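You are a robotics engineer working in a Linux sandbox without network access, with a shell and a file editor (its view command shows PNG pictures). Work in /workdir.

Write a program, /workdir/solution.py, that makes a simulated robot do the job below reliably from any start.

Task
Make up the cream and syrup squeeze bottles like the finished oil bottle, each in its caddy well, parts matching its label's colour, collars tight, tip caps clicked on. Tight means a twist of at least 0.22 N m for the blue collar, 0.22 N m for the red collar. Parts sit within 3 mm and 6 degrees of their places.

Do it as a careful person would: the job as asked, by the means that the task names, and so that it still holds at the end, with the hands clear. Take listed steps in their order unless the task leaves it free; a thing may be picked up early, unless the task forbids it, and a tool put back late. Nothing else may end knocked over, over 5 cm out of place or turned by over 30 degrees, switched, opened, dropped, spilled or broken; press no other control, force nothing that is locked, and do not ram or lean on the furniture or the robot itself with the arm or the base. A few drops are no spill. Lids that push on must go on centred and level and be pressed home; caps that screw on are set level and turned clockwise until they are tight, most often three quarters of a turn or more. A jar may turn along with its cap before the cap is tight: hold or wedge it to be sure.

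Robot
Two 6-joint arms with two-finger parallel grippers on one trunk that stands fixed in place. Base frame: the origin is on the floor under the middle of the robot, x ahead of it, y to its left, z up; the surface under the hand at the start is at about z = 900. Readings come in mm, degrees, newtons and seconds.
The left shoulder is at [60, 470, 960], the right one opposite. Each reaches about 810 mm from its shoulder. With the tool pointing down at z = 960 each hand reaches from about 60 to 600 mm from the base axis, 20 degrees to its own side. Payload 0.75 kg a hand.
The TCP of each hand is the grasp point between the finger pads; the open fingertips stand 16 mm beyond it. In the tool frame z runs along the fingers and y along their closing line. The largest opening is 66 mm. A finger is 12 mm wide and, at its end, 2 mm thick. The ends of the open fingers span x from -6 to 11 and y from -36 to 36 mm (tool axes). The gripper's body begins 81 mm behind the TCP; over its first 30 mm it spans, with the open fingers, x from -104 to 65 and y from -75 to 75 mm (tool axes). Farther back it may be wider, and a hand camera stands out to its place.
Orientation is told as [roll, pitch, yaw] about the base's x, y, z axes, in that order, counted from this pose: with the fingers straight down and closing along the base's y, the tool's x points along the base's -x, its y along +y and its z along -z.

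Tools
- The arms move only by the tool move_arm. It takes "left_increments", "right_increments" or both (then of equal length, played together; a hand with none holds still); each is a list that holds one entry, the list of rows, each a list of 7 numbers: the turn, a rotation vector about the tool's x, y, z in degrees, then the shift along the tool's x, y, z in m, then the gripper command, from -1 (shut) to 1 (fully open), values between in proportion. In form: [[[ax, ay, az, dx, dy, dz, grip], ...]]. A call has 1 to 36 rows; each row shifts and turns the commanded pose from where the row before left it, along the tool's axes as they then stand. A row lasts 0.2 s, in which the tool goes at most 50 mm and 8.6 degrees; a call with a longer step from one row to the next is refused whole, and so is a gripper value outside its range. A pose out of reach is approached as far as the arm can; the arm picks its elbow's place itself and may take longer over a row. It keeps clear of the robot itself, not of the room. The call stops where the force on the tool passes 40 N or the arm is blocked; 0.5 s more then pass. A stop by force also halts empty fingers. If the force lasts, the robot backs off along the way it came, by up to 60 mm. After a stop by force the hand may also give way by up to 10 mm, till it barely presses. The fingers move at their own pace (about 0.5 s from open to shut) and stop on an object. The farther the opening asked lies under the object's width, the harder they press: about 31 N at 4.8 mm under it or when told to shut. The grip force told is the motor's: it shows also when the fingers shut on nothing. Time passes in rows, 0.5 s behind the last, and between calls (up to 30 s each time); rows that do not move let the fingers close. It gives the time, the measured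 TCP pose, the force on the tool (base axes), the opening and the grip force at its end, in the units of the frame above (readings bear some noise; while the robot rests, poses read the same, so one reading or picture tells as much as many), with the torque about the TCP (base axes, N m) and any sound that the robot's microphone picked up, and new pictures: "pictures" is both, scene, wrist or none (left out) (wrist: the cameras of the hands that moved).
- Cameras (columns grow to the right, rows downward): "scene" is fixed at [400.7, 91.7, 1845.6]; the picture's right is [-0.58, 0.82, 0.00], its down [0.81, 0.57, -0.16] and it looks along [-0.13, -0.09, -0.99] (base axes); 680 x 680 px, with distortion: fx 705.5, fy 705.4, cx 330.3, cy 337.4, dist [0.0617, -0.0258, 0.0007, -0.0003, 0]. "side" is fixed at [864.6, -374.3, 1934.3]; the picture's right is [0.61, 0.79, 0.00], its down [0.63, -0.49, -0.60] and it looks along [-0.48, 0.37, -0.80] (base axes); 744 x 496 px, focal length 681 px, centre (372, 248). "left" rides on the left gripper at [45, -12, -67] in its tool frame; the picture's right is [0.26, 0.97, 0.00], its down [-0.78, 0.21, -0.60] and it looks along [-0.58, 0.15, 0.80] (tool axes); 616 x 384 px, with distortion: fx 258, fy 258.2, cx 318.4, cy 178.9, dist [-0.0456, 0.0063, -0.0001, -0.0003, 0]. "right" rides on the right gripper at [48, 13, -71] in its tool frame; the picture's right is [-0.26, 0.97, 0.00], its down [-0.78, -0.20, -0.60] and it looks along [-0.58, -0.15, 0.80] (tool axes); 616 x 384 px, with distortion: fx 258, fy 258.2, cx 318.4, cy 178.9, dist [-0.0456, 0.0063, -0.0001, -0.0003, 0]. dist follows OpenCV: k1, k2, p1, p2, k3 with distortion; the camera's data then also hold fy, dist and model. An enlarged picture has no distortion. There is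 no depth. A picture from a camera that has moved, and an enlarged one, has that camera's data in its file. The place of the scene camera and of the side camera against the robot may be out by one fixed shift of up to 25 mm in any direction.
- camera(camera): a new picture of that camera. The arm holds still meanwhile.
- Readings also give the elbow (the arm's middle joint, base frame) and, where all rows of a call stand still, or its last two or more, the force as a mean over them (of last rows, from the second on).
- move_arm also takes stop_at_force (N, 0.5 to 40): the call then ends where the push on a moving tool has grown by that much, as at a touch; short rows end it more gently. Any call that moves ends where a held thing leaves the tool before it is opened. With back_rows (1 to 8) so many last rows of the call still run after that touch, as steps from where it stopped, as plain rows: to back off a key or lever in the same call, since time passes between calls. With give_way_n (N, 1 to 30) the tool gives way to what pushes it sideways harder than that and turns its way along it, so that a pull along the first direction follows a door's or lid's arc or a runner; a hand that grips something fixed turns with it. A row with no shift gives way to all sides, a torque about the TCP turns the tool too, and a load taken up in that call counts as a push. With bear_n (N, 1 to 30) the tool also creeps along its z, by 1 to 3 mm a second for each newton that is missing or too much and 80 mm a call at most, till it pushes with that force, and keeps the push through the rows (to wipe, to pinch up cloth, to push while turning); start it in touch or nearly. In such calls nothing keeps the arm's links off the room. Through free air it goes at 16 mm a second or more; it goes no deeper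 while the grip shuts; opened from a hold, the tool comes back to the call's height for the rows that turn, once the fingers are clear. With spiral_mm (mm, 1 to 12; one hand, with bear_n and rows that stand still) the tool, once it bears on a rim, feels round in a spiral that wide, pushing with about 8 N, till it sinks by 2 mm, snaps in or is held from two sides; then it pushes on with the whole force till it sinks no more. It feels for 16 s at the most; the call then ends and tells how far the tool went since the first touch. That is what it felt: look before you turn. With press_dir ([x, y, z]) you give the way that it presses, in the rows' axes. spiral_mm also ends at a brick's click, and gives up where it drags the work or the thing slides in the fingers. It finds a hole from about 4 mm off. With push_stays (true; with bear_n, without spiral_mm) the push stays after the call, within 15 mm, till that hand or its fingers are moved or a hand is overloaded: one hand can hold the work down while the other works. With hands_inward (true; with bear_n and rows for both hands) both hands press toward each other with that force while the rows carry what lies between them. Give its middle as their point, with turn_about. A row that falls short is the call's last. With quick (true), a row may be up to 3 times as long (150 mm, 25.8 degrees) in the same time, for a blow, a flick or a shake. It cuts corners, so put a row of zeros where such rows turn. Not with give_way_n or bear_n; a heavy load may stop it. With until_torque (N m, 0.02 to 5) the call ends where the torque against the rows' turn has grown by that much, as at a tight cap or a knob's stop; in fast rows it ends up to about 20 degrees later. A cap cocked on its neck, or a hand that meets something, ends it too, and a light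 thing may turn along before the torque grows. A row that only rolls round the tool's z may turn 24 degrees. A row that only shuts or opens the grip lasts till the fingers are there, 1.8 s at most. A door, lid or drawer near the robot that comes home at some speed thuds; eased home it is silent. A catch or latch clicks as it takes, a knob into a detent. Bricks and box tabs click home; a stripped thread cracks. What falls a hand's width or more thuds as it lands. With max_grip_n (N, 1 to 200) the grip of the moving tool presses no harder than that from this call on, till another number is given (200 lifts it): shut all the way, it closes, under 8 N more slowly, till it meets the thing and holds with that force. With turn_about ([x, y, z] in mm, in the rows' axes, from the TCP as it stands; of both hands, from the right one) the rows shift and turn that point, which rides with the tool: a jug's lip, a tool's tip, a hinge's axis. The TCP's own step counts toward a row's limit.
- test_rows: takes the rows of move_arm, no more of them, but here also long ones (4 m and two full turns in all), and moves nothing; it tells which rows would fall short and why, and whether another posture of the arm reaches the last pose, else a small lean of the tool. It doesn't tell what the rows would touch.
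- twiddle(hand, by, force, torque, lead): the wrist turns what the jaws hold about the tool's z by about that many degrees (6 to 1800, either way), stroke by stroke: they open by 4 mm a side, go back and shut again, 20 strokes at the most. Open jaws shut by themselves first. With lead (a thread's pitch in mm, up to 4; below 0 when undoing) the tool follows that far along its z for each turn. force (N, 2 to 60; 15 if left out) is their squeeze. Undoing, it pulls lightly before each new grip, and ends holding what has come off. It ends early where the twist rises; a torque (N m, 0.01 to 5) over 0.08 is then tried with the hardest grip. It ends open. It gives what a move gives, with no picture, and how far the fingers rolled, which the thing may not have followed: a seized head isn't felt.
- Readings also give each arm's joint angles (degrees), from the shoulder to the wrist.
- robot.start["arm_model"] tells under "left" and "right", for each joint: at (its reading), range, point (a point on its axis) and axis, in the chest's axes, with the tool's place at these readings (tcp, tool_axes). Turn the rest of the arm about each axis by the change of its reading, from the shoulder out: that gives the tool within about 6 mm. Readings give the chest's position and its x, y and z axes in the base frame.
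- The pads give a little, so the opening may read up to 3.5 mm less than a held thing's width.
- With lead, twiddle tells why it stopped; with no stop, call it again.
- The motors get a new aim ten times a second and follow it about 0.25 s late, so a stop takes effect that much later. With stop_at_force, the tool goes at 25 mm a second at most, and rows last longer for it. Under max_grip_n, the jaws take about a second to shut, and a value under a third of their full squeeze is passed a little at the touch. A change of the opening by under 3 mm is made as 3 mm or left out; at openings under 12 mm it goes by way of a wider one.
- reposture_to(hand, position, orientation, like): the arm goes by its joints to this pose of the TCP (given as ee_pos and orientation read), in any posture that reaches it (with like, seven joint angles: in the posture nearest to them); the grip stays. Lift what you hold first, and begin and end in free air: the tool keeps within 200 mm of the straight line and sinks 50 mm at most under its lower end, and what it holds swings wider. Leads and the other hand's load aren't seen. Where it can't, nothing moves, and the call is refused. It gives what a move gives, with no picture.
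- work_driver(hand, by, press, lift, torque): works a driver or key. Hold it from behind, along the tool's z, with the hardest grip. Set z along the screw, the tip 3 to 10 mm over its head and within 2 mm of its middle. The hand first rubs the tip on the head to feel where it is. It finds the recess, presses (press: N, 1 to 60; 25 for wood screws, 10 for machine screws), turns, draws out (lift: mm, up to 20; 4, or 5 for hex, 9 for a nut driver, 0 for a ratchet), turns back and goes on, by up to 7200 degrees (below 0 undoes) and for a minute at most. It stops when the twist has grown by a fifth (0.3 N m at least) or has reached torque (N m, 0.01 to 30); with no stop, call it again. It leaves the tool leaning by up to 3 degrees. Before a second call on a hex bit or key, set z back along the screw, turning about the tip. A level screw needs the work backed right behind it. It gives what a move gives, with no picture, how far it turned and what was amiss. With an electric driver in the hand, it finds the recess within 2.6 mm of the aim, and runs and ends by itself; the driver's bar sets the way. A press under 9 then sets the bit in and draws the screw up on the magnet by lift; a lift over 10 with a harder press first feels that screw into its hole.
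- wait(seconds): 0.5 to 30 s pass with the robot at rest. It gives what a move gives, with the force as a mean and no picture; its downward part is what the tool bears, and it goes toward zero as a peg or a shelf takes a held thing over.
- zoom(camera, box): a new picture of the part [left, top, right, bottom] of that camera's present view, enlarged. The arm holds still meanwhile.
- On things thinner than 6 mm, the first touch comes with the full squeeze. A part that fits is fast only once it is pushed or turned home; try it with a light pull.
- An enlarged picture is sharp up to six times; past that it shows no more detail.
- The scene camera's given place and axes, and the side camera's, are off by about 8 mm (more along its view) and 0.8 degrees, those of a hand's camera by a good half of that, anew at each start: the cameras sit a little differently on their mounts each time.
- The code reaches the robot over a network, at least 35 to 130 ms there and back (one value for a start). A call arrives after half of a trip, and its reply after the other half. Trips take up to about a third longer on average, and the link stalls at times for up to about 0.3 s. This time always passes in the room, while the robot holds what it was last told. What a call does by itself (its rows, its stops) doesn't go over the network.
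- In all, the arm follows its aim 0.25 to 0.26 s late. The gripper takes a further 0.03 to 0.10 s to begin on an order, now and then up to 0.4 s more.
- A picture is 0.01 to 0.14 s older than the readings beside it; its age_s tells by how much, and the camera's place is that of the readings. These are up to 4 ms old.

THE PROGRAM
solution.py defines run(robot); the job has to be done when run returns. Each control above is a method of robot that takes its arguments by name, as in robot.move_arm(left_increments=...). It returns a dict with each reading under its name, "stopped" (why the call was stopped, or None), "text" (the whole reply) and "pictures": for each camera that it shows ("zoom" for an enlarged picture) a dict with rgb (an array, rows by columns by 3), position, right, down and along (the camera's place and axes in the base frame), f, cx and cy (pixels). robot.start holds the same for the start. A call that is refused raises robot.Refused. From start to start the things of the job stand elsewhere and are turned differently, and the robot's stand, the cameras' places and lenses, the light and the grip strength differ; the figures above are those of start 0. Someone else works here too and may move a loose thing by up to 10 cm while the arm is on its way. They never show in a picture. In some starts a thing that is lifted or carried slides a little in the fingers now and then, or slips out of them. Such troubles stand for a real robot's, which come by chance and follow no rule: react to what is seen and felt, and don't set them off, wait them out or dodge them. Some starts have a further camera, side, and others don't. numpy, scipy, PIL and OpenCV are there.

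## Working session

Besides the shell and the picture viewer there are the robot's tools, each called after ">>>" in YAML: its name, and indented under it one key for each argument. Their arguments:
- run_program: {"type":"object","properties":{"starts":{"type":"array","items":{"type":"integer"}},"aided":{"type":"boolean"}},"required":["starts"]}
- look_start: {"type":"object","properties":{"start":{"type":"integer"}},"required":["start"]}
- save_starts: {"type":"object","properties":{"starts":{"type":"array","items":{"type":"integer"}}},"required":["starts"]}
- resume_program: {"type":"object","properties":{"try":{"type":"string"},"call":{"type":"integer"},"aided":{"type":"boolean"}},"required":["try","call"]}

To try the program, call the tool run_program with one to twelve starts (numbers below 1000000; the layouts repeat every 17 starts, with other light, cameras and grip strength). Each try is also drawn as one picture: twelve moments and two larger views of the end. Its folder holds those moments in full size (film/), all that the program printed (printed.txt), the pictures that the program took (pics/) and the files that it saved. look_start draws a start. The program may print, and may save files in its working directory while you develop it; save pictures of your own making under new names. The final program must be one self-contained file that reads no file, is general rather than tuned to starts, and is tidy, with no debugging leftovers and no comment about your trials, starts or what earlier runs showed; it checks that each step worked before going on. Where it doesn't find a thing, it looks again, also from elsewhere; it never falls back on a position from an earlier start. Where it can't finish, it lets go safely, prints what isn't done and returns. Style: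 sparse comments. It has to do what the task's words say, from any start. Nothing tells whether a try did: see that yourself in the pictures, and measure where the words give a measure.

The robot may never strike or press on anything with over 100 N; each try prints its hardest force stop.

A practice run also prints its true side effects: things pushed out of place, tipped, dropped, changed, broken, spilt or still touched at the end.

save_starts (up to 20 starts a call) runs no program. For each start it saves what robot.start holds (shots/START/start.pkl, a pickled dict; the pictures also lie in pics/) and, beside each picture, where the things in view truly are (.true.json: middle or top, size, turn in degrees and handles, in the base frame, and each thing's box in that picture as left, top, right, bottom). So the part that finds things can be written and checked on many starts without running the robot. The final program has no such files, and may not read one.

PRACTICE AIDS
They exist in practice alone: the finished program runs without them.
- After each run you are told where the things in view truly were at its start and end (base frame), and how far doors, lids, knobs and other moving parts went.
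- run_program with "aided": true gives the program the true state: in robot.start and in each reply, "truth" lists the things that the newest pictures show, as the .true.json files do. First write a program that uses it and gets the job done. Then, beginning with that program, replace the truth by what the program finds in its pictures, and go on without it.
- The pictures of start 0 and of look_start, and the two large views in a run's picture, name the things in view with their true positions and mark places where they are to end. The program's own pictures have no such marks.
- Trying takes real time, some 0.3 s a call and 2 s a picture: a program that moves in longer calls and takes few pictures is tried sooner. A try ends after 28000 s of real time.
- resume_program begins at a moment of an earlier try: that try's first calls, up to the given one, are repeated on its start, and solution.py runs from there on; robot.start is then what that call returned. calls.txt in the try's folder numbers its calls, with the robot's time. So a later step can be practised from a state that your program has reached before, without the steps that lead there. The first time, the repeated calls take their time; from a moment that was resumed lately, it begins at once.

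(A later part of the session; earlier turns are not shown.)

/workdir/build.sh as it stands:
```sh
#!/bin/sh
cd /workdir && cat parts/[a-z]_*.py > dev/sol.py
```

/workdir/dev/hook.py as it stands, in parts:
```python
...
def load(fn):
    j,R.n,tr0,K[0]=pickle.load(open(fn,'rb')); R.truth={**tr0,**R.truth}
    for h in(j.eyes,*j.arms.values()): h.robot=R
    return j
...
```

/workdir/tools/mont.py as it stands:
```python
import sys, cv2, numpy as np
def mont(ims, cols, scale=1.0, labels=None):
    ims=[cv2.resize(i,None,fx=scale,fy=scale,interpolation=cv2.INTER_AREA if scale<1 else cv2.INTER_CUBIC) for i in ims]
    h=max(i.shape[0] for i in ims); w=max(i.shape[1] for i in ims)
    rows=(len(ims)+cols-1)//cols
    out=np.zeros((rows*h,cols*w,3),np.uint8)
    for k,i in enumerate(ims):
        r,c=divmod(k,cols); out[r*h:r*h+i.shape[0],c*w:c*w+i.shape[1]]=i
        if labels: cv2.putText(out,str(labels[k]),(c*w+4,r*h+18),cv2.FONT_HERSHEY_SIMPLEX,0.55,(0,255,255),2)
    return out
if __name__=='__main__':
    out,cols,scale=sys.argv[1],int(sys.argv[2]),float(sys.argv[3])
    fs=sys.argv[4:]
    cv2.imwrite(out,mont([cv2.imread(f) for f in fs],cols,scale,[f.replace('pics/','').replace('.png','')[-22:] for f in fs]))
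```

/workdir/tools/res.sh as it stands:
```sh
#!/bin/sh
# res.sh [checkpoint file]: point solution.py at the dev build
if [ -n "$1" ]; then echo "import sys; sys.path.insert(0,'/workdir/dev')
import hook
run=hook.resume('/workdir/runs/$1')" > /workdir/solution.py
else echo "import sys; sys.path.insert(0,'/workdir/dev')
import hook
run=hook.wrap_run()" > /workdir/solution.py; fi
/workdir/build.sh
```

```bash
cd /workdir; cat > dev/k5.py <<'E'
from dbg import *
import glob
for f in sorted(glob.glob('runs/015_start0/ck_*.pkl'),key=lambda f:int(f.split('_')[-1][:-4])):
    a=pickle.load(open(f,'rb'))[0].arms['left']; print(f[-10:],a.bias[0],a.bias[1])
E
python3 dev/k5.py; grep -E 'FAILED' runs/015_start0/log.txt | sed 's/.*FAILED//'; awk -F'[][ ]' '($2>=434 && $2<=457)||($2>=735 && $2<=748)||$2==800||$2==799' runs/015_start0/log.txt | grep -v ' pic' | sed -E 's/ +/ /g' | cut -c1-140; grep -o "left_gripper_force[^,]*" -r runs/015_start0/calls.txt | head -1
```

```text
/ck_27.pkl [ 0.07  0.18 -0.28 -0.26  0.22 -0.02] [ 0.07  0.17 -0.28 -0.26  0.22 -0.02]
/ck_82.pkl [-0.09 -0.33  0.07  0.32  0.1  -0.28] [-0.09 -0.17  0.07  0.32  0.1  -0.28]
ck_111.pkl [-0.16 -0.36  0.02  0.21  0.1  -0.09] [-0.16 -0.34  0.02  0.21  0.1  -0.09]
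ck_139.pkl [-0.09 -0.18  0.02  0.11  0.21 -0.31] [-0.09  0.03  0.02  0.11  0.21 -0.31]
ck_377.pkl [ 0.07 -0.18  0.07 -0.34 -0.29  0.06] [ 0.07  0.03  0.07 -0.34 -0.29  0.06]
ck_422.pkl [-0.09 -0.23  0.61 -0.05 -0.45  0.  ] [-0.09 -0.42  0.61 -0.05 -0.45  0.  ]
ck_457.pkl [-0.19 -0.19 -0.02  0.47 -0.29 -0.48] [-0.19 -0.17 -0.02  0.47 -0.29 -0.48]
ck_486.pkl [ 0.   -0.18  0.12 -0.02 -0.25 -0.27] [ 0.   -0.1   0.12 -0.02 -0.25 -0.27]
ck_514.pkl [-0.06  0.    0.06  0.1  -0.3  -0.17] [-0.06 -0.05  0.06  0.1  -0.3  -0.17]
ck_754.pkl [ 0.09 -0.08 -0.4  -0.31  0.14 -0.04] [ 0.09  0.2  -0.4  -0.31  0.14 -0.04]
 {'blue collar': 0.12}
 {'red bottle': 0.07}
 {'red bottle': 0.09}
[434 574s] blue bottle in left tool local [38.03 0.26 79.08] lean 152.3 | at [508.14 241.73 920.21] lean 0.7 | true [511.0, 235.0] z920.0 ya
[435 581s] l 21 [ 420.8 196.2 1043.7 -87.4 27.7] miss [-3.2 -1.98 0.49] turn 0.9 F [-0.3 -0.1 1.7] Tz -0.10 w46.8 ++++-- 
[436 581s] blue bottle in left tool local [38.22 0.31 79.15] lean 152.2 | at [424.43 195.5 955.7 ] lean 1.2 | true [426.0, 189.0] z955.0 yaw
[436 581s] caddy in None local [425.83 94.06 900. ] lean 0.0 | at [425.83 94.06 900. ] lean 0.0 | true [427.0, 89.0] z900.0 yaw -88 tilt 0
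[437 585s] l 6 [ 423.2 145.1 1037.8 -87.4 27.8] miss [-1.04 -1.22 -0.46] turn 0.1 F [1.6 0.5 1.9] Tz -0.11 w46.8 ++++-- 
[438 585s] blue bottle in left tool local [38.27 0.3 79.18] lean 152.1 | at [424.59 143.38 950.22] lean 0.1 | true [426.0, 138.0] z950.0 yaw
[438 585s] caddy in None local [425.93 94.03 900. ] lean 0.0 | at [425.93 94.03 900. ] lean 0.0 | true [427.0, 89.0] z900.0 yaw -88 tilt 0
[439 587s] l 1 [ 423.3 145.1 1031.9 -87.4 27.9] miss [-0.1 -0.52 0.09] turn 0.1 F [ 0.9 -0.6 1.7] Tz -0.14 w46.8 ++++-- 
[440 588s] l 1 [ 423.3 145.1 1028.9 -87.4 27.9] miss [ 0.15 -0.3 -0.33] turn 0.1 F [0.1 0.4 2. ] Tz -0.09 w46.8 ++++-- 
[441 588s] blue bottle in left tool local [38.18 0.31 79.1 ] lean 152.2 | at [423.34 142.06 941.62] lean 0.2 | true [425.0, 137.0] z942.0 ya
[442 590s] l 1 [ 423.3 145. 1026.3 -87.4 27.8] miss [ 0.16 0.78 -0.19] turn 0.4 F [ 1.7 -0.1 2.8] Tz -0.12 w46.8 +++--- 
[443 590s] l 1 [ 423.3 145. 1026.3 -87.4 27.8] miss [0.86 0.22 1.31] turn 0.4 F [ 1.2 -0.4 1.2] Tz -0.07 w46.8 -++++- 
[444 591s] l 1 [ 423.3 145. 1026.3 -87.4 27.8] miss [ 1.63 -0.12 1.31] turn 0.6 F [-9.3 5.2 -6.2] Tz 0.08 w46.8 -+-+++ 
[445 592s] l 1 [ 423.3 145. 1026.3 -87.4 27.8] miss [ 0.88 -1.27 0.93] turn 0.5 F [-9.4 4.9 -4.9] Tz 0.08 w46.8 -+-++- 
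[446 593s] l 1 [ 423.3 145. 1026.3 -87.4 27.8] miss [-1.06 0.03 0.14] turn 0.1 F [-4.1 2.7 -2.4] Tz -0.08 w46.8 ++---- 
[447 594s] l 1 [ 423.3 145. 1026.3 -87.4 27.8] miss [ 0.26 -0.1 0.32] turn 0.3 F [-8.2 4.9 -4.9] Tz 0.07 w46.8 ++--++ 
[448 596s] l 2 [ 423.3 145. 1020. -87.4 27.8] miss [-1.53 0.43 -3.88] turn 0.3 F [0.9 0.1 2.3] Tz -0.12 w46.8 -+++-- T
[449 597s] l 2 [ 423.3 145. 1013.7 -87.4 27.8] miss [-1.02 0.01 -2.02] turn 0.2 F [1.5 0.1 1.6] Tz -0.14 w46.8 -+++-- T
[450 598s] l 2 [ 423.3 145. 1007.4 -87.4 27.8] miss [-0.15 -0.47 -2.75] turn 0.3 F [ 0.8 -0.4 1.5] Tz -0.11 w46.8 -+++-- T
[451 599s] l 2 [ 423.3 145. 1001.1 -87.4 27.8] miss [-0.17 0.35 -3.12] turn 0.3 F [1. 0.9 2.2] Tz -0.14 w46.8 -+++-- T
[452 600s] l 2 [423.3 145. 994.8 -87.4 27.8] miss [ 0.14 0.32 -2.94] turn 0.4 F [-0.2 1.1 1.7] Tz -0.13 w46.8 ++++-- T
[453 600s] blue bottle in left tool local [37.97 0.38 79. ] lean 152.4 | at [423.63 141.33 910.1 ] lean 0.5 | true [425.0, 137.0] z910.0 yaw
[455 603s] l 2 [ 423.1 149.6 1005.6 -87.4 27.8] miss [ 0.19 1.03 -1.17] turn 0.6 F [ 1.2 -1.2 -5.4] Tz 0.13 w65.8 ----++ 
[456 605s] l 4 [ 422.4 165.9 1039.6 -87.4 27.8] miss [ 0.19 -0.19 -1.98] turn 0.3 F [ 0.8 -0.8 -4.8] Tz 0.13 w65.8 ----++ 
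[457 605s] blue bottle in caddy local [47.51 0.29 7.84] lean 0.1 | at [423.72 141.55 907.84] lean 0.1 | true [425.0, 136.0] z908.0 yaw -178 
[736 944s] l 1 [ 420.5 141.6 1041.7 3. 28. ] miss [ 0.4 -0.06 -0.74] turn 0.3 F [ 6.7 -8.4 2.6] Tz 0.14 w37.8 --++-- 
[737 945s] l 1 [ 420.5 142. 1041.6 -2. 28. ] miss [ 0.26 0.04 -0.75] turn 0.3 F [ 7.3 -8.3 2.6] Tz 0.13 w37.8 --++-- 
[738 946s] l 1 [ 420.5 142.3 1041.6 -7. 28. ] miss [ 0.2 -0.03 -1.07] turn 0.5 F [ 7.1 -8. 2.3] Tz 0.13 w37.8 --++-- 
[739 947s] l 1 [ 420.5 142.6 1041.5 -12. 28. ] miss [ 0.2 0.2 -0.83] turn 0.3 F [ 5.7 -6.8 0.3] Tz 0.08 w37.8 --++-- 
[740 948s] l 1 [ 420.6 142.9 1041.5 -17. 28. ] miss [ 0.1 -0.28 -0.98] turn 0.3 F [ 7. -9. 0.5] Tz 0.14 w37.8 --++-- 
[741 949s] l 1 [ 420.7 143.2 1041.5 -22. 28. ] miss [ 0.39 -0.35 -0.6 ] turn 0.5 F [ 8.7 -7.2 1.2] Tz 0.19 w37.8 --++-- 
[742 950s] l 1 [ 420.9 143.5 1041.4 -27. 28. ] miss [ 0.09 -0.3 -0.96] turn 1.1 F [ 8.5 -9.3 1.1] Tz 0.30 w37.8 --++-- 
[743 951s] l 1 [ 421. 143.7 1041.4 -32. 28. ] miss [-0.19 -0.68 -0.75] turn 1.4 F [ 7.7 -8.5 1.7] Tz 0.43 w37.8 --++-- 
[744 952s] l 1 [ 421.2 144. 1041.3 -37. 28. ] miss [-0.11 -0.16 -0.96] turn 1.2 F [ 8.9 -8.5 0.9] Tz 0.34 w37.8 --++-- 
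[745 952s] l 1 [ 421.4 144.2 1041.3 -42. 28. ] miss [ 0.03 -0.18 -1.22] turn 1.0 F [ 9.1 -8.5 1.7] Tz 0.22 w37.5 --++-- 
[746 954s] l 1 [ 421.6 144.5 1041.2 -47. 28. ] miss [ 0.51 -1.01 -0.87] turn 0.8 F [-10.7 6.6 -0.5] Tz 0.32 w37.0 -+-++- 
[747 954s] l 1 [ 421.4 144.2 1042.2 -42. 28. ] miss [0.96 0.04 0.22] turn 0.3 F [-6.5 6.3 -0.8] Tz -0.04 w37.0 ++--++ 
[799 1019s] blue cap in blue nozzle local [ 0.07 0.51 37.04] lean 1.1 | at [ 423.81 142. 1060.02] lean 0.4 | true [426.0, 137.0] z1060.0 yaw
[800 1024s] l 14 [ 230. 450. 1160. 0. 10.] miss [ 0.35 0.02 -1.78] turn 0.4 F [ 1.6 -1.4 -4.6] Tz 0.04 w36.5 ---++- 
```

```bash
cd /workdir && ls && wc -l parts/*.py dev/*.py tools/* && cat build.sh tools/res.sh && cat parts/a_geometry.py parts/b_model.py
```

```text
bak
build.sh
dev
parts
pics
runs
shots
solution.py
start0
tools
view
    160 parts/a_geometry.py
    137 parts/b_model.py
    355 parts/c_vision.py
    137 parts/d_eyes.py
    235 parts/e_motion.py
    142 parts/f_plan.py
    275 parts/g_job.py
     67 dev/base.py
     26 dev/coll.py
     14 dev/data.py
     26 dev/dbg.py
     14 dev/fake.py
     11 dev/g1.py
     87 dev/g2.py
     46 dev/g3.py
     18 dev/g4.py
     11 dev/g5.py
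     33 dev/g6.py
      8 dev/g7.py
     32 dev/g8.py
     94 dev/geo.py
     84 dev/hook.py
     20 dev/k1.py
     19 dev/k2.py
     14 dev/k3.py
     10 dev/k4.py
      4 dev/k5.py
    106 dev/lab.py
   1441 dev/sol.py
     19 dev/t1.py
     30 dev/t10.py
     28 dev/t11.py
     34 dev/t12.py
     12 dev/t13.py
     16 dev/t14.py
     19 dev/t15.py
     21 dev/t16.py
     20 dev/t2.py
     21 dev/t3.py
     25 dev/t4.py
     10 dev/t5.py
     10 dev/t6.py
     20 dev/t7.py
     24 dev/t8.py
     11 dev/t9.py
      0 tools/__pycache__
     37 tools/boxpnp.py
     11 tools/lay.py
     14 tools/mont.py
     12 tools/plot.py
      9 tools/res.sh
   4029 totalwc: tools/__pycache__: Is a directory
```

```bash
cd /workdir && cat parts/c_vision.py
```

```text
# ---------------------------------------------------------------- vision

GRID_STEP = 3.0
GRID = np.stack(np.meshgrid(np.arange(200, 700, GRID_STEP), np.arange(-630, 630, GRID_STEP)), -1)


def ramp(value, low, high):
    return np.clip((value - low) / (high - low), 0, 1)


def picture_pose(picture):
    pose = shift(*picture['position'])
    pose[:3, :3] = Rotation.from_matrix(np.c_[picture['right'], picture['down'], picture['along']]).as_matrix()
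    return pose


class View:
    """An undistorted picture with its colour maps, balanced on the counter (white), which fills a wide view.

    For a hand camera, arm holds the joint angles and the opening.
    """

    def __init__(self, camera, picture, arm=None, white=None):
        self.camera, self.arm, self.f = camera, arm, picture['f']
        self.centre = np.array([picture['cx'], picture['cy']]) - 0.5
        self.image = picture['rgb'].astype(np.float32)
        self.size = np.array(self.image.shape[1::-1])
        if 'dist' in picture:
            ideal = np.array([[self.f, 0, self.centre[0]], [0, self.f, self.centre[1]], [0, 0, 1]])
            real = ideal.copy()
            real[1, 1] = picture.get('fy', self.f)
            grid = cv2.initUndistortRectifyMap(real, np.array(picture['dist'], float), None, ideal,
                                               tuple(map(int, self.size)), cv2.CV_32FC1)
            self.image = cv2.remap(self.image, *grid, cv2.INTER_LINEAR, borderMode=cv2.BORDER_REPLICATE)
        log = np.log(cv2.GaussianBlur(self.image, (0, 0), 0.6) + 12)
        grey, bright, hue = log.mean(2), log.max(2), log[..., ::2] - log[..., 1:2]
        usable = bright < max(np.log(257), np.percentile(bright, 20))
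        self.white = np.median(hue[usable & (grey >= np.median(grey[usable]))], 0) if white is None else white
        warm, cold = np.moveaxis(hue - self.white, 2, 0)
        self.maps = np.stack([
            grey,
            ramp(warm, 0.2, 0.45) * ramp(cold / np.maximum(warm, 0.1), -0.55, -0.3),
            ramp(cold - warm, 0.22, 0.55) * ramp(cold, 0.1, 0.25),
            ramp(-warm, 0.1, 0.27) * ramp(-cold, 0.03, 0.25),
            ramp(np.percentile(bright, 85) - bright, 0.3, 1.0)]).astype(np.float32)

    def project(self, points):
        return points[..., :2] / points[..., 2:] * self.f + self.centre

    def rays(self, pixels):
        rays = np.c_[(pixels - self.centre) / self.f, np.ones(len(pixels))]
        return rays / norm(rays, axis=1, keepdims=True)

    def shows(self, pixels, margin=5):
        return ((pixels > margin) & (pixels < self.size - 1 - margin)).all(-1)

    def blurred(self, sigma):
        return np.stack([cv2.GaussianBlur(layer, (0, 0), sigma) for layer in self.maps])

    def contrast(self, maps, pixels, across, channel):
        """How well edges show at pixels: their colour on the inner side only, or any step for plain ones."""
        def value(where):
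            u, v = np.moveaxis(np.clip(np.rint(where), 0, self.size - 1).astype(int), -1, 0)
            return maps[channel, v, u]
        step = value(pixels - across) - value(pixels + across)
        return np.where(channel == PLAIN, np.minimum(abs(step) * 2, 0.5), step) * self.shows(pixels, 0)


def trace(bodies, rays, grow=0.0):
    """Depth and colour of the first body on each ray; bodies are (shape, colour, camera pose in the shape)."""
    depth, colours = np.full(len(rays), np.inf), np.zeros(len(rays), int)
    for shape, colour, camera in bodies:
        hit, paint = shape.cast(camera[:3, 3], rays @ camera[:3, :3].T, grow)
        nearer = hit < depth
        depth[nearer], colours[nearer] = hit[nearer], colour * paint[nearer]
    return depth, colours


def outline(view, body, others, count=110):
    """Points along a body's visible edges, with normals that point away from its colour."""
    shape, colour, camera = body
    starts, ends = (carry(inv(camera), points) for points in shape.edges(camera[:3, 3]))
    ahead = np.minimum(starts[:, 2], ends[:, 2]) > 15
    starts, ends = starts[ahead], ends[ahead]
    steps = view.project(ends) - view.project(starts)
    lengths = np.r_[0, np.cumsum(np.minimum(norm(steps, axis=1), 600))]
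    gap = np.clip(lengths[-1] / count, 2, 14)
    marks = np.arange(gap / 2, lengths[-1], gap)
    k = np.searchsorted(lengths, marks) - 1
    points = starts[k] + (ends - starts)[k] * ((marks - lengths[k]) / np.diff(lengths)[k])[:, None]
    pixels, normals = view.project(points), steps[k] @ [[0, 1], [-1, 0]] / norm(steps[k], axis=1, keepdims=True)
    rays, distance = view.rays(pixels), norm(points, axis=1)
    seen = view.shows(pixels)
    if seen.any():
        seen[seen] = trace([body], rays[seen], -0.15)[0] > distance[seen] - 0.3
        seen[seen] = trace(others, rays[seen], 0.25)[0] > distance[seen] - 1.5
    if seen.sum() < 6:
        return None
    points, pixels, normals = points[seen], pixels[seen], normals[seen]
    offset = normals * np.maximum(0.6, 0.4 * view.f / points[:, 2:])
    inner, outer = trace([body] + others, view.rays(np.r_[pixels - offset, pixels + offset]))[1].reshape(2, -1)
    normals[(outer == colour) & (inner != colour)] *= -1
    channel = np.where((inner == colour) != (outer == colour), colour, PLAIN)
    return SimpleNamespace(points=points, pixels=pixels, normals=normals, channel=channel,
                           share=seen.mean(), scale=view.f / points[:, 2].mean())


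def pixel_motion(view, camera, points):
    """How the pixels of points (camera frame) move with a twist of their body about the base's origin."""
    by_point = view.f / points[:, 2, None, None] * np.concatenate(
        [np.tile(np.eye(2), (len(points), 1, 1)), -points[:, :2, None] / points[:, 2, None, None]], axis=2)
    by_shift = by_point @ camera[:3, :3].T
    return np.concatenate([np.cross(carry(camera, points)[:, None], by_shift), by_shift], axis=2)


def pin(model, view, name, spread):
    """Ties a thing, to within spread, to the place in the view where the model now has it."""
    camera = model.pose(view.camera)
    point = carry(inv(camera) @ model.pose(name), model.things[name][0].middle)
    rows = pixel_motion(view, camera, point[None])[0] @ (model.jacobian(name) - model.jacobian(view.camera))
    cross = model.P @ rows.T
    model.P = model.P - cross @ inv(rows @ cross + np.eye(2) * (spread * view.f / point[2]) ** 2) @ cross.T


def find_edges(view, line, window):
    """Offset along each normal to the likeliest edge within the window, and whether there is one."""
    steps = np.arange(-window - 1.5, window + 1.51, 0.5)
    grid = line.pixels[:, None] + line.normals[:, None] * steps[:, None]
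    along = line.normals @ [[0, 1], [-1, 0]]
    profile = sum(cv2.remap(view.image, (grid + k * along[:, None]).astype(np.float32), None, cv2.INTER_LINEAR,
                            borderMode=cv2.BORDER_REPLICATE) for k in (-1.2, 0, 1.2)) / 3
    slope = norm(profile[:, 4:] - profile[:, :-4], axis=2)
    before, here, after, steps = slope[:, :-2], slope[:, 1:-1], slope[:, 2:], steps[3:-3]
    match = view.contrast(view.maps, grid[:, 3:-3], 2.5 * line.normals[:, None], line.channel[:, None])
    weight = np.where(line.channel[:, None] == PLAIN, (abs(steps) <= 4) * np.exp(-(steps / min(window, 4)) ** 2),
                      (0.2 + np.maximum(match, 0)) * np.exp(-(steps / window) ** 2))
    score = ((here >= after) & (here > before)) * np.minimum(here, 70) * weight
    best = np.arange(len(score)), score.argmax(1)
    bend = np.minimum((before - 2 * here + after)[best], -1e-6)
    return steps[best[1]] + np.clip(0.25 * (before - after)[best] / bend, -0.5, 0.5), score[best] > 6


class Fit:
    """Fits the outlines of some things to one view, from coarse to fine, and corrects the model by them."""

    def __init__(self, model, view, names):
        self.model, self.view, self.names = model, view, list(names)
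        if view.arm:
            model.set_arm(view.camera, *view.arm)
        self.prior, self.covariance, self.lines = model.x.copy(), model.P, {}

    def draw(self):
        model, view = self.model, self.view
        camera, motion = model.pose(view.camera), model.jacobian(view.camera)
        bodies = visible_bodies(model, view)
        self.lines = {}
        for name in self.names:
            line = name in bodies and outline(view, bodies[name], [b for n, b in bodies.items() if n != name])
            if line:
                line.motion = pixel_motion(view, camera, line.points) @ (model.jacobian(name) - motion)
                self.lines[name] = line
        return bool(self.lines)

    def stacked(self, field):
        return np.concatenate([getattr(line, field) for line in self.lines.values()])

    def solve(self, offsets, weights, tolerance):
        """One robust Gauss-Newton step that moves the outline points by offsets along their normals."""
        model = self.model
        rows = np.einsum('ni,nij->nj', self.stacked('normals'), self.stacked('motion'))
        wanted = offsets + rows @ (model.x - self.prior)
        misses = offsets
        for _ in range(4):
            weighted = rows.T * (weights / (1 + (misses / tolerance) ** 2) ** 2)
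            self.covariance = np.linalg.solve(np.eye(len(model.x)) + model.P @ (weighted @ rows), model.P)
            change = self.covariance @ (weighted @ wanted)
            misses = wanted - rows @ change
        model.x, self.surprise = self.prior + change, change @ weighted @ misses

    def modes(self):
        """The chief ways in which the outlines may be displaced, one standard error each, and how far they are."""
        motion = self.stacked('motion').reshape(-1, len(self.prior))
        values, vectors = np.linalg.eigh(self.model.P)
        errors = np.sqrt(np.maximum(values, 1e-12))
        left, sizes, right = np.linalg.svd(motion @ vectors * errors, full_matrices=False)
        return (left * sizes)[:, :7].T.reshape(7, -1, 2), right[:7] @ ((self.model.x - self.prior) @ vectors / errors)

    def search(self, limit):
        """Random search for the displacement under which the outlines show best; gives the range searched."""
        modes, gone = self.modes()
        sizes = np.sqrt((modes ** 2).sum(2).mean(1)) + 1e-9
        limit = min(limit, sizes[0])
        if limit < 1.2:
            return limit
        widths = np.minimum(limit / sizes, 1)
        pick = RANDOM.permutation(modes.shape[1])[:220]
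        pixels, normals, channel = (self.stacked(field)[pick] for field in ('pixels', 'normals', 'channel'))
        mean, covariance = np.zeros(len(modes)), 1.5 * np.diag(widths ** 2)
        for count, fineness in ((1500, 3), (400, 4), (400, 6), (400, 8)):
            blur = np.clip(norm(widths * sizes) / fineness, 0.8, 12)
            tries = RANDOM.multivariate_normal(mean, covariance, count)
            moved = pixels + np.tensordot(tries, modes[:, pick], 1)
            score = self.view.contrast(self.view.blurred(blur), moved, (0.7 + blur) * normals, channel).mean(1)
            best = tries[np.argsort(0.003 * ((gone + tries) ** 2).sum(1) - score)[:20]]
            mean, covariance = best.mean(0), 1.3 * np.cov(best.T) + 0.003 * np.diag(widths ** 2)
        offsets = (np.tensordot(best[:5].mean(0), modes, 1) * self.stacked('normals')).sum(1)
        self.solve(offsets, np.full(len(offsets), 100 / len(offsets) / blur ** 2), np.inf)
        return limit

    def refine(self, window):
        offsets, weights = [], []
        for line in self.lines.values():
            offset, found = find_edges(self.view, line, window)
            close = found & (abs(offset) < max(0.9, 0.35 * line.scale))
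            tinted = line.channel != PLAIN
            tint = self.view.contrast(self.view.maps, line.pixels, np.clip(line.scale, 1.5, 4) * line.normals,
                                      line.channel)
            line.parts = (close[tinted].mean() if tinted.any() else 0, close[~tinted].mean() if (~tinted).any() else 0, np.median(tint[tinted]) if tinted.any() else 0, (tint > 0.3)[tinted].mean() if tinted.any() else 0, tinted.mean())
            line.quality = (close.sum() + 2 * (close & (tint > 0.3))[tinted].sum()) / (len(close) + 2 * tinted.sum())
            offsets.append(offset)
            weights.append(found * min(1, 25 / len(found)) / (0.35 ** 2 + (0.1 * line.scale) ** 2))
        self.solve(np.concatenate(offsets), np.concatenate(weights), max(1.0, window / 2))

    def run(self):
        """Returns, for each thing in view, the share of its outline that was found."""
        limit, windows = np.inf, [4, 2.5, 2]
        while limit > 3 and self.draw():
            limit = self.search(limit) / 3
            windows = [9, 6, 4, 4, 2.5, 2] if limit > 1.5 else windows
        for window in windows:
            if self.draw():
                self.refine(window)
        return {name: line.quality - max(self.surprise - 22, 0) / 35 for name, line in self.lines.items()}

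    def accept(self):
        self.model.P = (self.covariance + self.covariance.T) / 2

    def reject(self):
        self.model.x = self.prior


def visible_bodies(model, view):
    camera, bodies = model.pose(view.camera), {}
    for name, (shape, colour) in model.things.items():
        if colour != DARK or name.startswith(view.camera):
            pose = inv(model.pose(name)) @ camera
            middle = carry(inv(pose), shape.middle)
            if (abs(middle[:2]) < (middle[2] + 2 * shape.radius) * (abs(view.centre - view.size / 2) + view.size / 2)
                    / view.f + shape.radius).all():
                bodies[name] = shape, colour, pose
    return bodies


def coloured_silhouette(shape, corners, eye, size):
    """Draws a shape from its rings' pixels: 1 where it is coloured, 2 where a bottle's filling may be."""
    mask = np.zeros(size[::-1], np.uint8)
    first = shape.painted.argmax()
    for k in np.argsort(-norm(shape.rings[shape.solid].mean(1) - eye, axis=1)):
        hull = cv2.convexHull(np.rint(16 * corners[shape.solid[k]:shape.solid[k] + 2]).astype(np.int32).reshape(-1, 2))
        cv2.fillConvexPoly(mask, hull, 2 if k < first else int(shape.painted[k]), shift=4)
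    return mask


def match_silhouette(view, layer, camera, shape, pose):
    """Slides a thing's silhouette over the colour map near this pose; gives the best score and pose."""
    points = carry(inv(camera) @ pose, shape.rings)
    if points[..., 2].min() < 15:
        return 0, pose
    pixels = view.project(points)
    low, span = pixels.min((0, 1)), np.ptp(pixels, axis=(0, 1))
    zoom, rim, reach = 40 / span.max(), 4, 16
    size = np.ceil(span * zoom).astype(int) + 2 * rim + 1
    mask = coloured_silhouette(shape, (pixels - low) * zoom + rim, carry(inv(pose), camera[:3, 3]), size)
    inside = mask == 1
    around = (cv2.dilate(np.uint8(inside), np.ones((2 * rim + 1,) * 2)) > 0) & (mask == 0)
    if inside.sum() < 30:
        return 0, pose
    window = cv2.warpAffine(layer, np.c_[zoom * np.eye(2), rim + reach - zoom * low], tuple(size + 2 * reach))
    scores = cv2.matchTemplate(window, np.float32(inside / inside.sum() - around / around.sum()), cv2.TM_CCORR)
    _, score, _, corner = cv2.minMaxLoc(scores)
    middle = carry(pose, shape.middle)
    pixel = view.project(carry(inv(camera), middle)) + (np.array(corner) - reach) / zoom
    ray = camera[:3, :3] @ view.rays(pixel[None])[0]
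    return score, shift(*camera[:3, 3] + ray * (middle[2] - camera[2, 3]) / min(ray[2], -0.05) - middle) @ pose


def unexplained(model, view, colour, ignored=()):
    """The map of a colour, without the places where known things show."""
    free = np.ones(view.size[::-1], np.uint8)
    for name, (shape, _, camera) in visible_bodies(model, view).items():
        if name not in ignored:
            points = carry(inv(camera), shape.rings)
            points[..., 2] = np.maximum(points[..., 2], 5)
            pixels = np.rint(view.project(points)).astype(np.int32)
            for k in shape.solid:
                cv2.fillConvexPoly(free, cv2.convexHull(pixels[k:k + 2].reshape(-1, 2)), 0)
    return view.maps[colour] * cv2.erode(free, np.ones((3, 3)))


def from_above(view, layer, camera, height):
    """A map redrawn on GRID at a height over the counter."""
    points = carry(inv(camera), np.dstack([GRID, np.full(GRID.shape[:2], TABLE + height)]))
    points[..., 2] = np.maximum(points[..., 2], 1)
    return cv2.remap(layer, view.project(points).astype(np.float32), None, cv2.INTER_LINEAR)


def peaks(response, least, count):
    tops = np.argwhere((response == cv2.dilate(response, np.ones((7, 7)))) & (response > least))
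    return [tuple(top) for top in tops[np.argsort(-response[tuple(tops.T)])[:count]]]


def part_candidates(view, layer, camera, shape, rests):
    """Scores and poses of a coloured thing on the counter, best first; rests are the ways it may lie."""
    plan = from_above(view, layer, camera, carry(rests[0], shape.middle)[2])
    sigma = shape.rings[..., 1].max() / 4
    found = []
    for top in peaks(cv2.GaussianBlur(plan, (0, 0), sigma) - 0.8 * cv2.GaussianBlur(plan, (0, 0), 2 * sigma), 0.06, 10):
        tries = [on_table(*GRID[top] - carry(rest, shape.middle)[:2]) @ rest for rest in rests]
        _, pose = max((match_silhouette(view, layer, camera, shape, pose) for pose in tries), key=lambda m: m[0])
        score, pose = match_silhouette(view, layer, camera, shape, pose)
        if score > 0.5 and all(norm(pose[:3, 3] - other[:3, 3]) > 8 for _, other in found):
            found.append((score, pose))
    return sorted(found, key=lambda m: -m[0])


def caddy_candidates(view, camera):
    """Scores and poses at which the picture's edges run along the rims of the caddy's top."""
    plan = from_above(view, cv2.GaussianBlur(view.maps[PLAIN], (0, 0), 0.8), camera, CADDY_TOP)
    slope = cv2.Sobel(plan, -1, 1, 0) + 1j * cv2.Sobel(plan, -1, 0, 1)
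    field = slope ** 2 / (abs(slope) ** 2 + 0.15)
    rims = np.array([SHAPES['caddy'].rings[-1], *SHAPES['caddy'].marks]) @ [1, 1j, 0]
    sides = (np.roll(rims, -1, 1) - rims).ravel()
    points = rims.ravel() + np.linspace(0, 1, 100)[:, None] * sides
    weights = np.conj(1j * sides) ** 2 / np.maximum(abs(sides), 1e-6) / abs(sides).sum() / len(points)
    yaws, scores = np.arange(0, 180, 4), []
    for spin in np.exp(1j * np.radians(yaws)):
        cells, kernel = np.rint(points * spin / GRID_STEP) + 35 + 35j, np.zeros((71, 71), complex)
        np.add.at(kernel, (cells.imag.astype(int), cells.real.astype(int)), weights / spin ** 2)
        scores.append(fftconvolve(field, kernel, 'same').real)
    best = np.max(scores, 0)
    return [(best[top], on_table(*GRID[top], yaws[np.argmax(scores, 0)[top]])) for top in peaks(best, 0.2, 3)]


def bare_spots(view, camera, front):
    """Well separated spots on bare counter beyond x = front, those nearest to the middle of the work first."""
    bare = from_above(view, 1 - view.maps[1:].max(0), camera, 0) > 0.6
    room = cv2.distanceTransform(np.pad(np.uint8(bare), 1), cv2.DIST_L2, 3)[1:-1, 1:-1] * GRID_STEP
    merit, spots = np.minimum(room, 70) - norm((GRID - [370, 0]) * [0.3, 0.1], axis=2), []
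    merit[(room < 35) | (GRID[..., 0] < front)] = -np.inf
    while merit.max() > -np.inf and len(spots) < 20:
        spots.append(GRID.reshape(-1, 2)[merit.argmax()])
        merit[norm(GRID - spots[-1], axis=2) < 50] = -np.inf
    return spots
```

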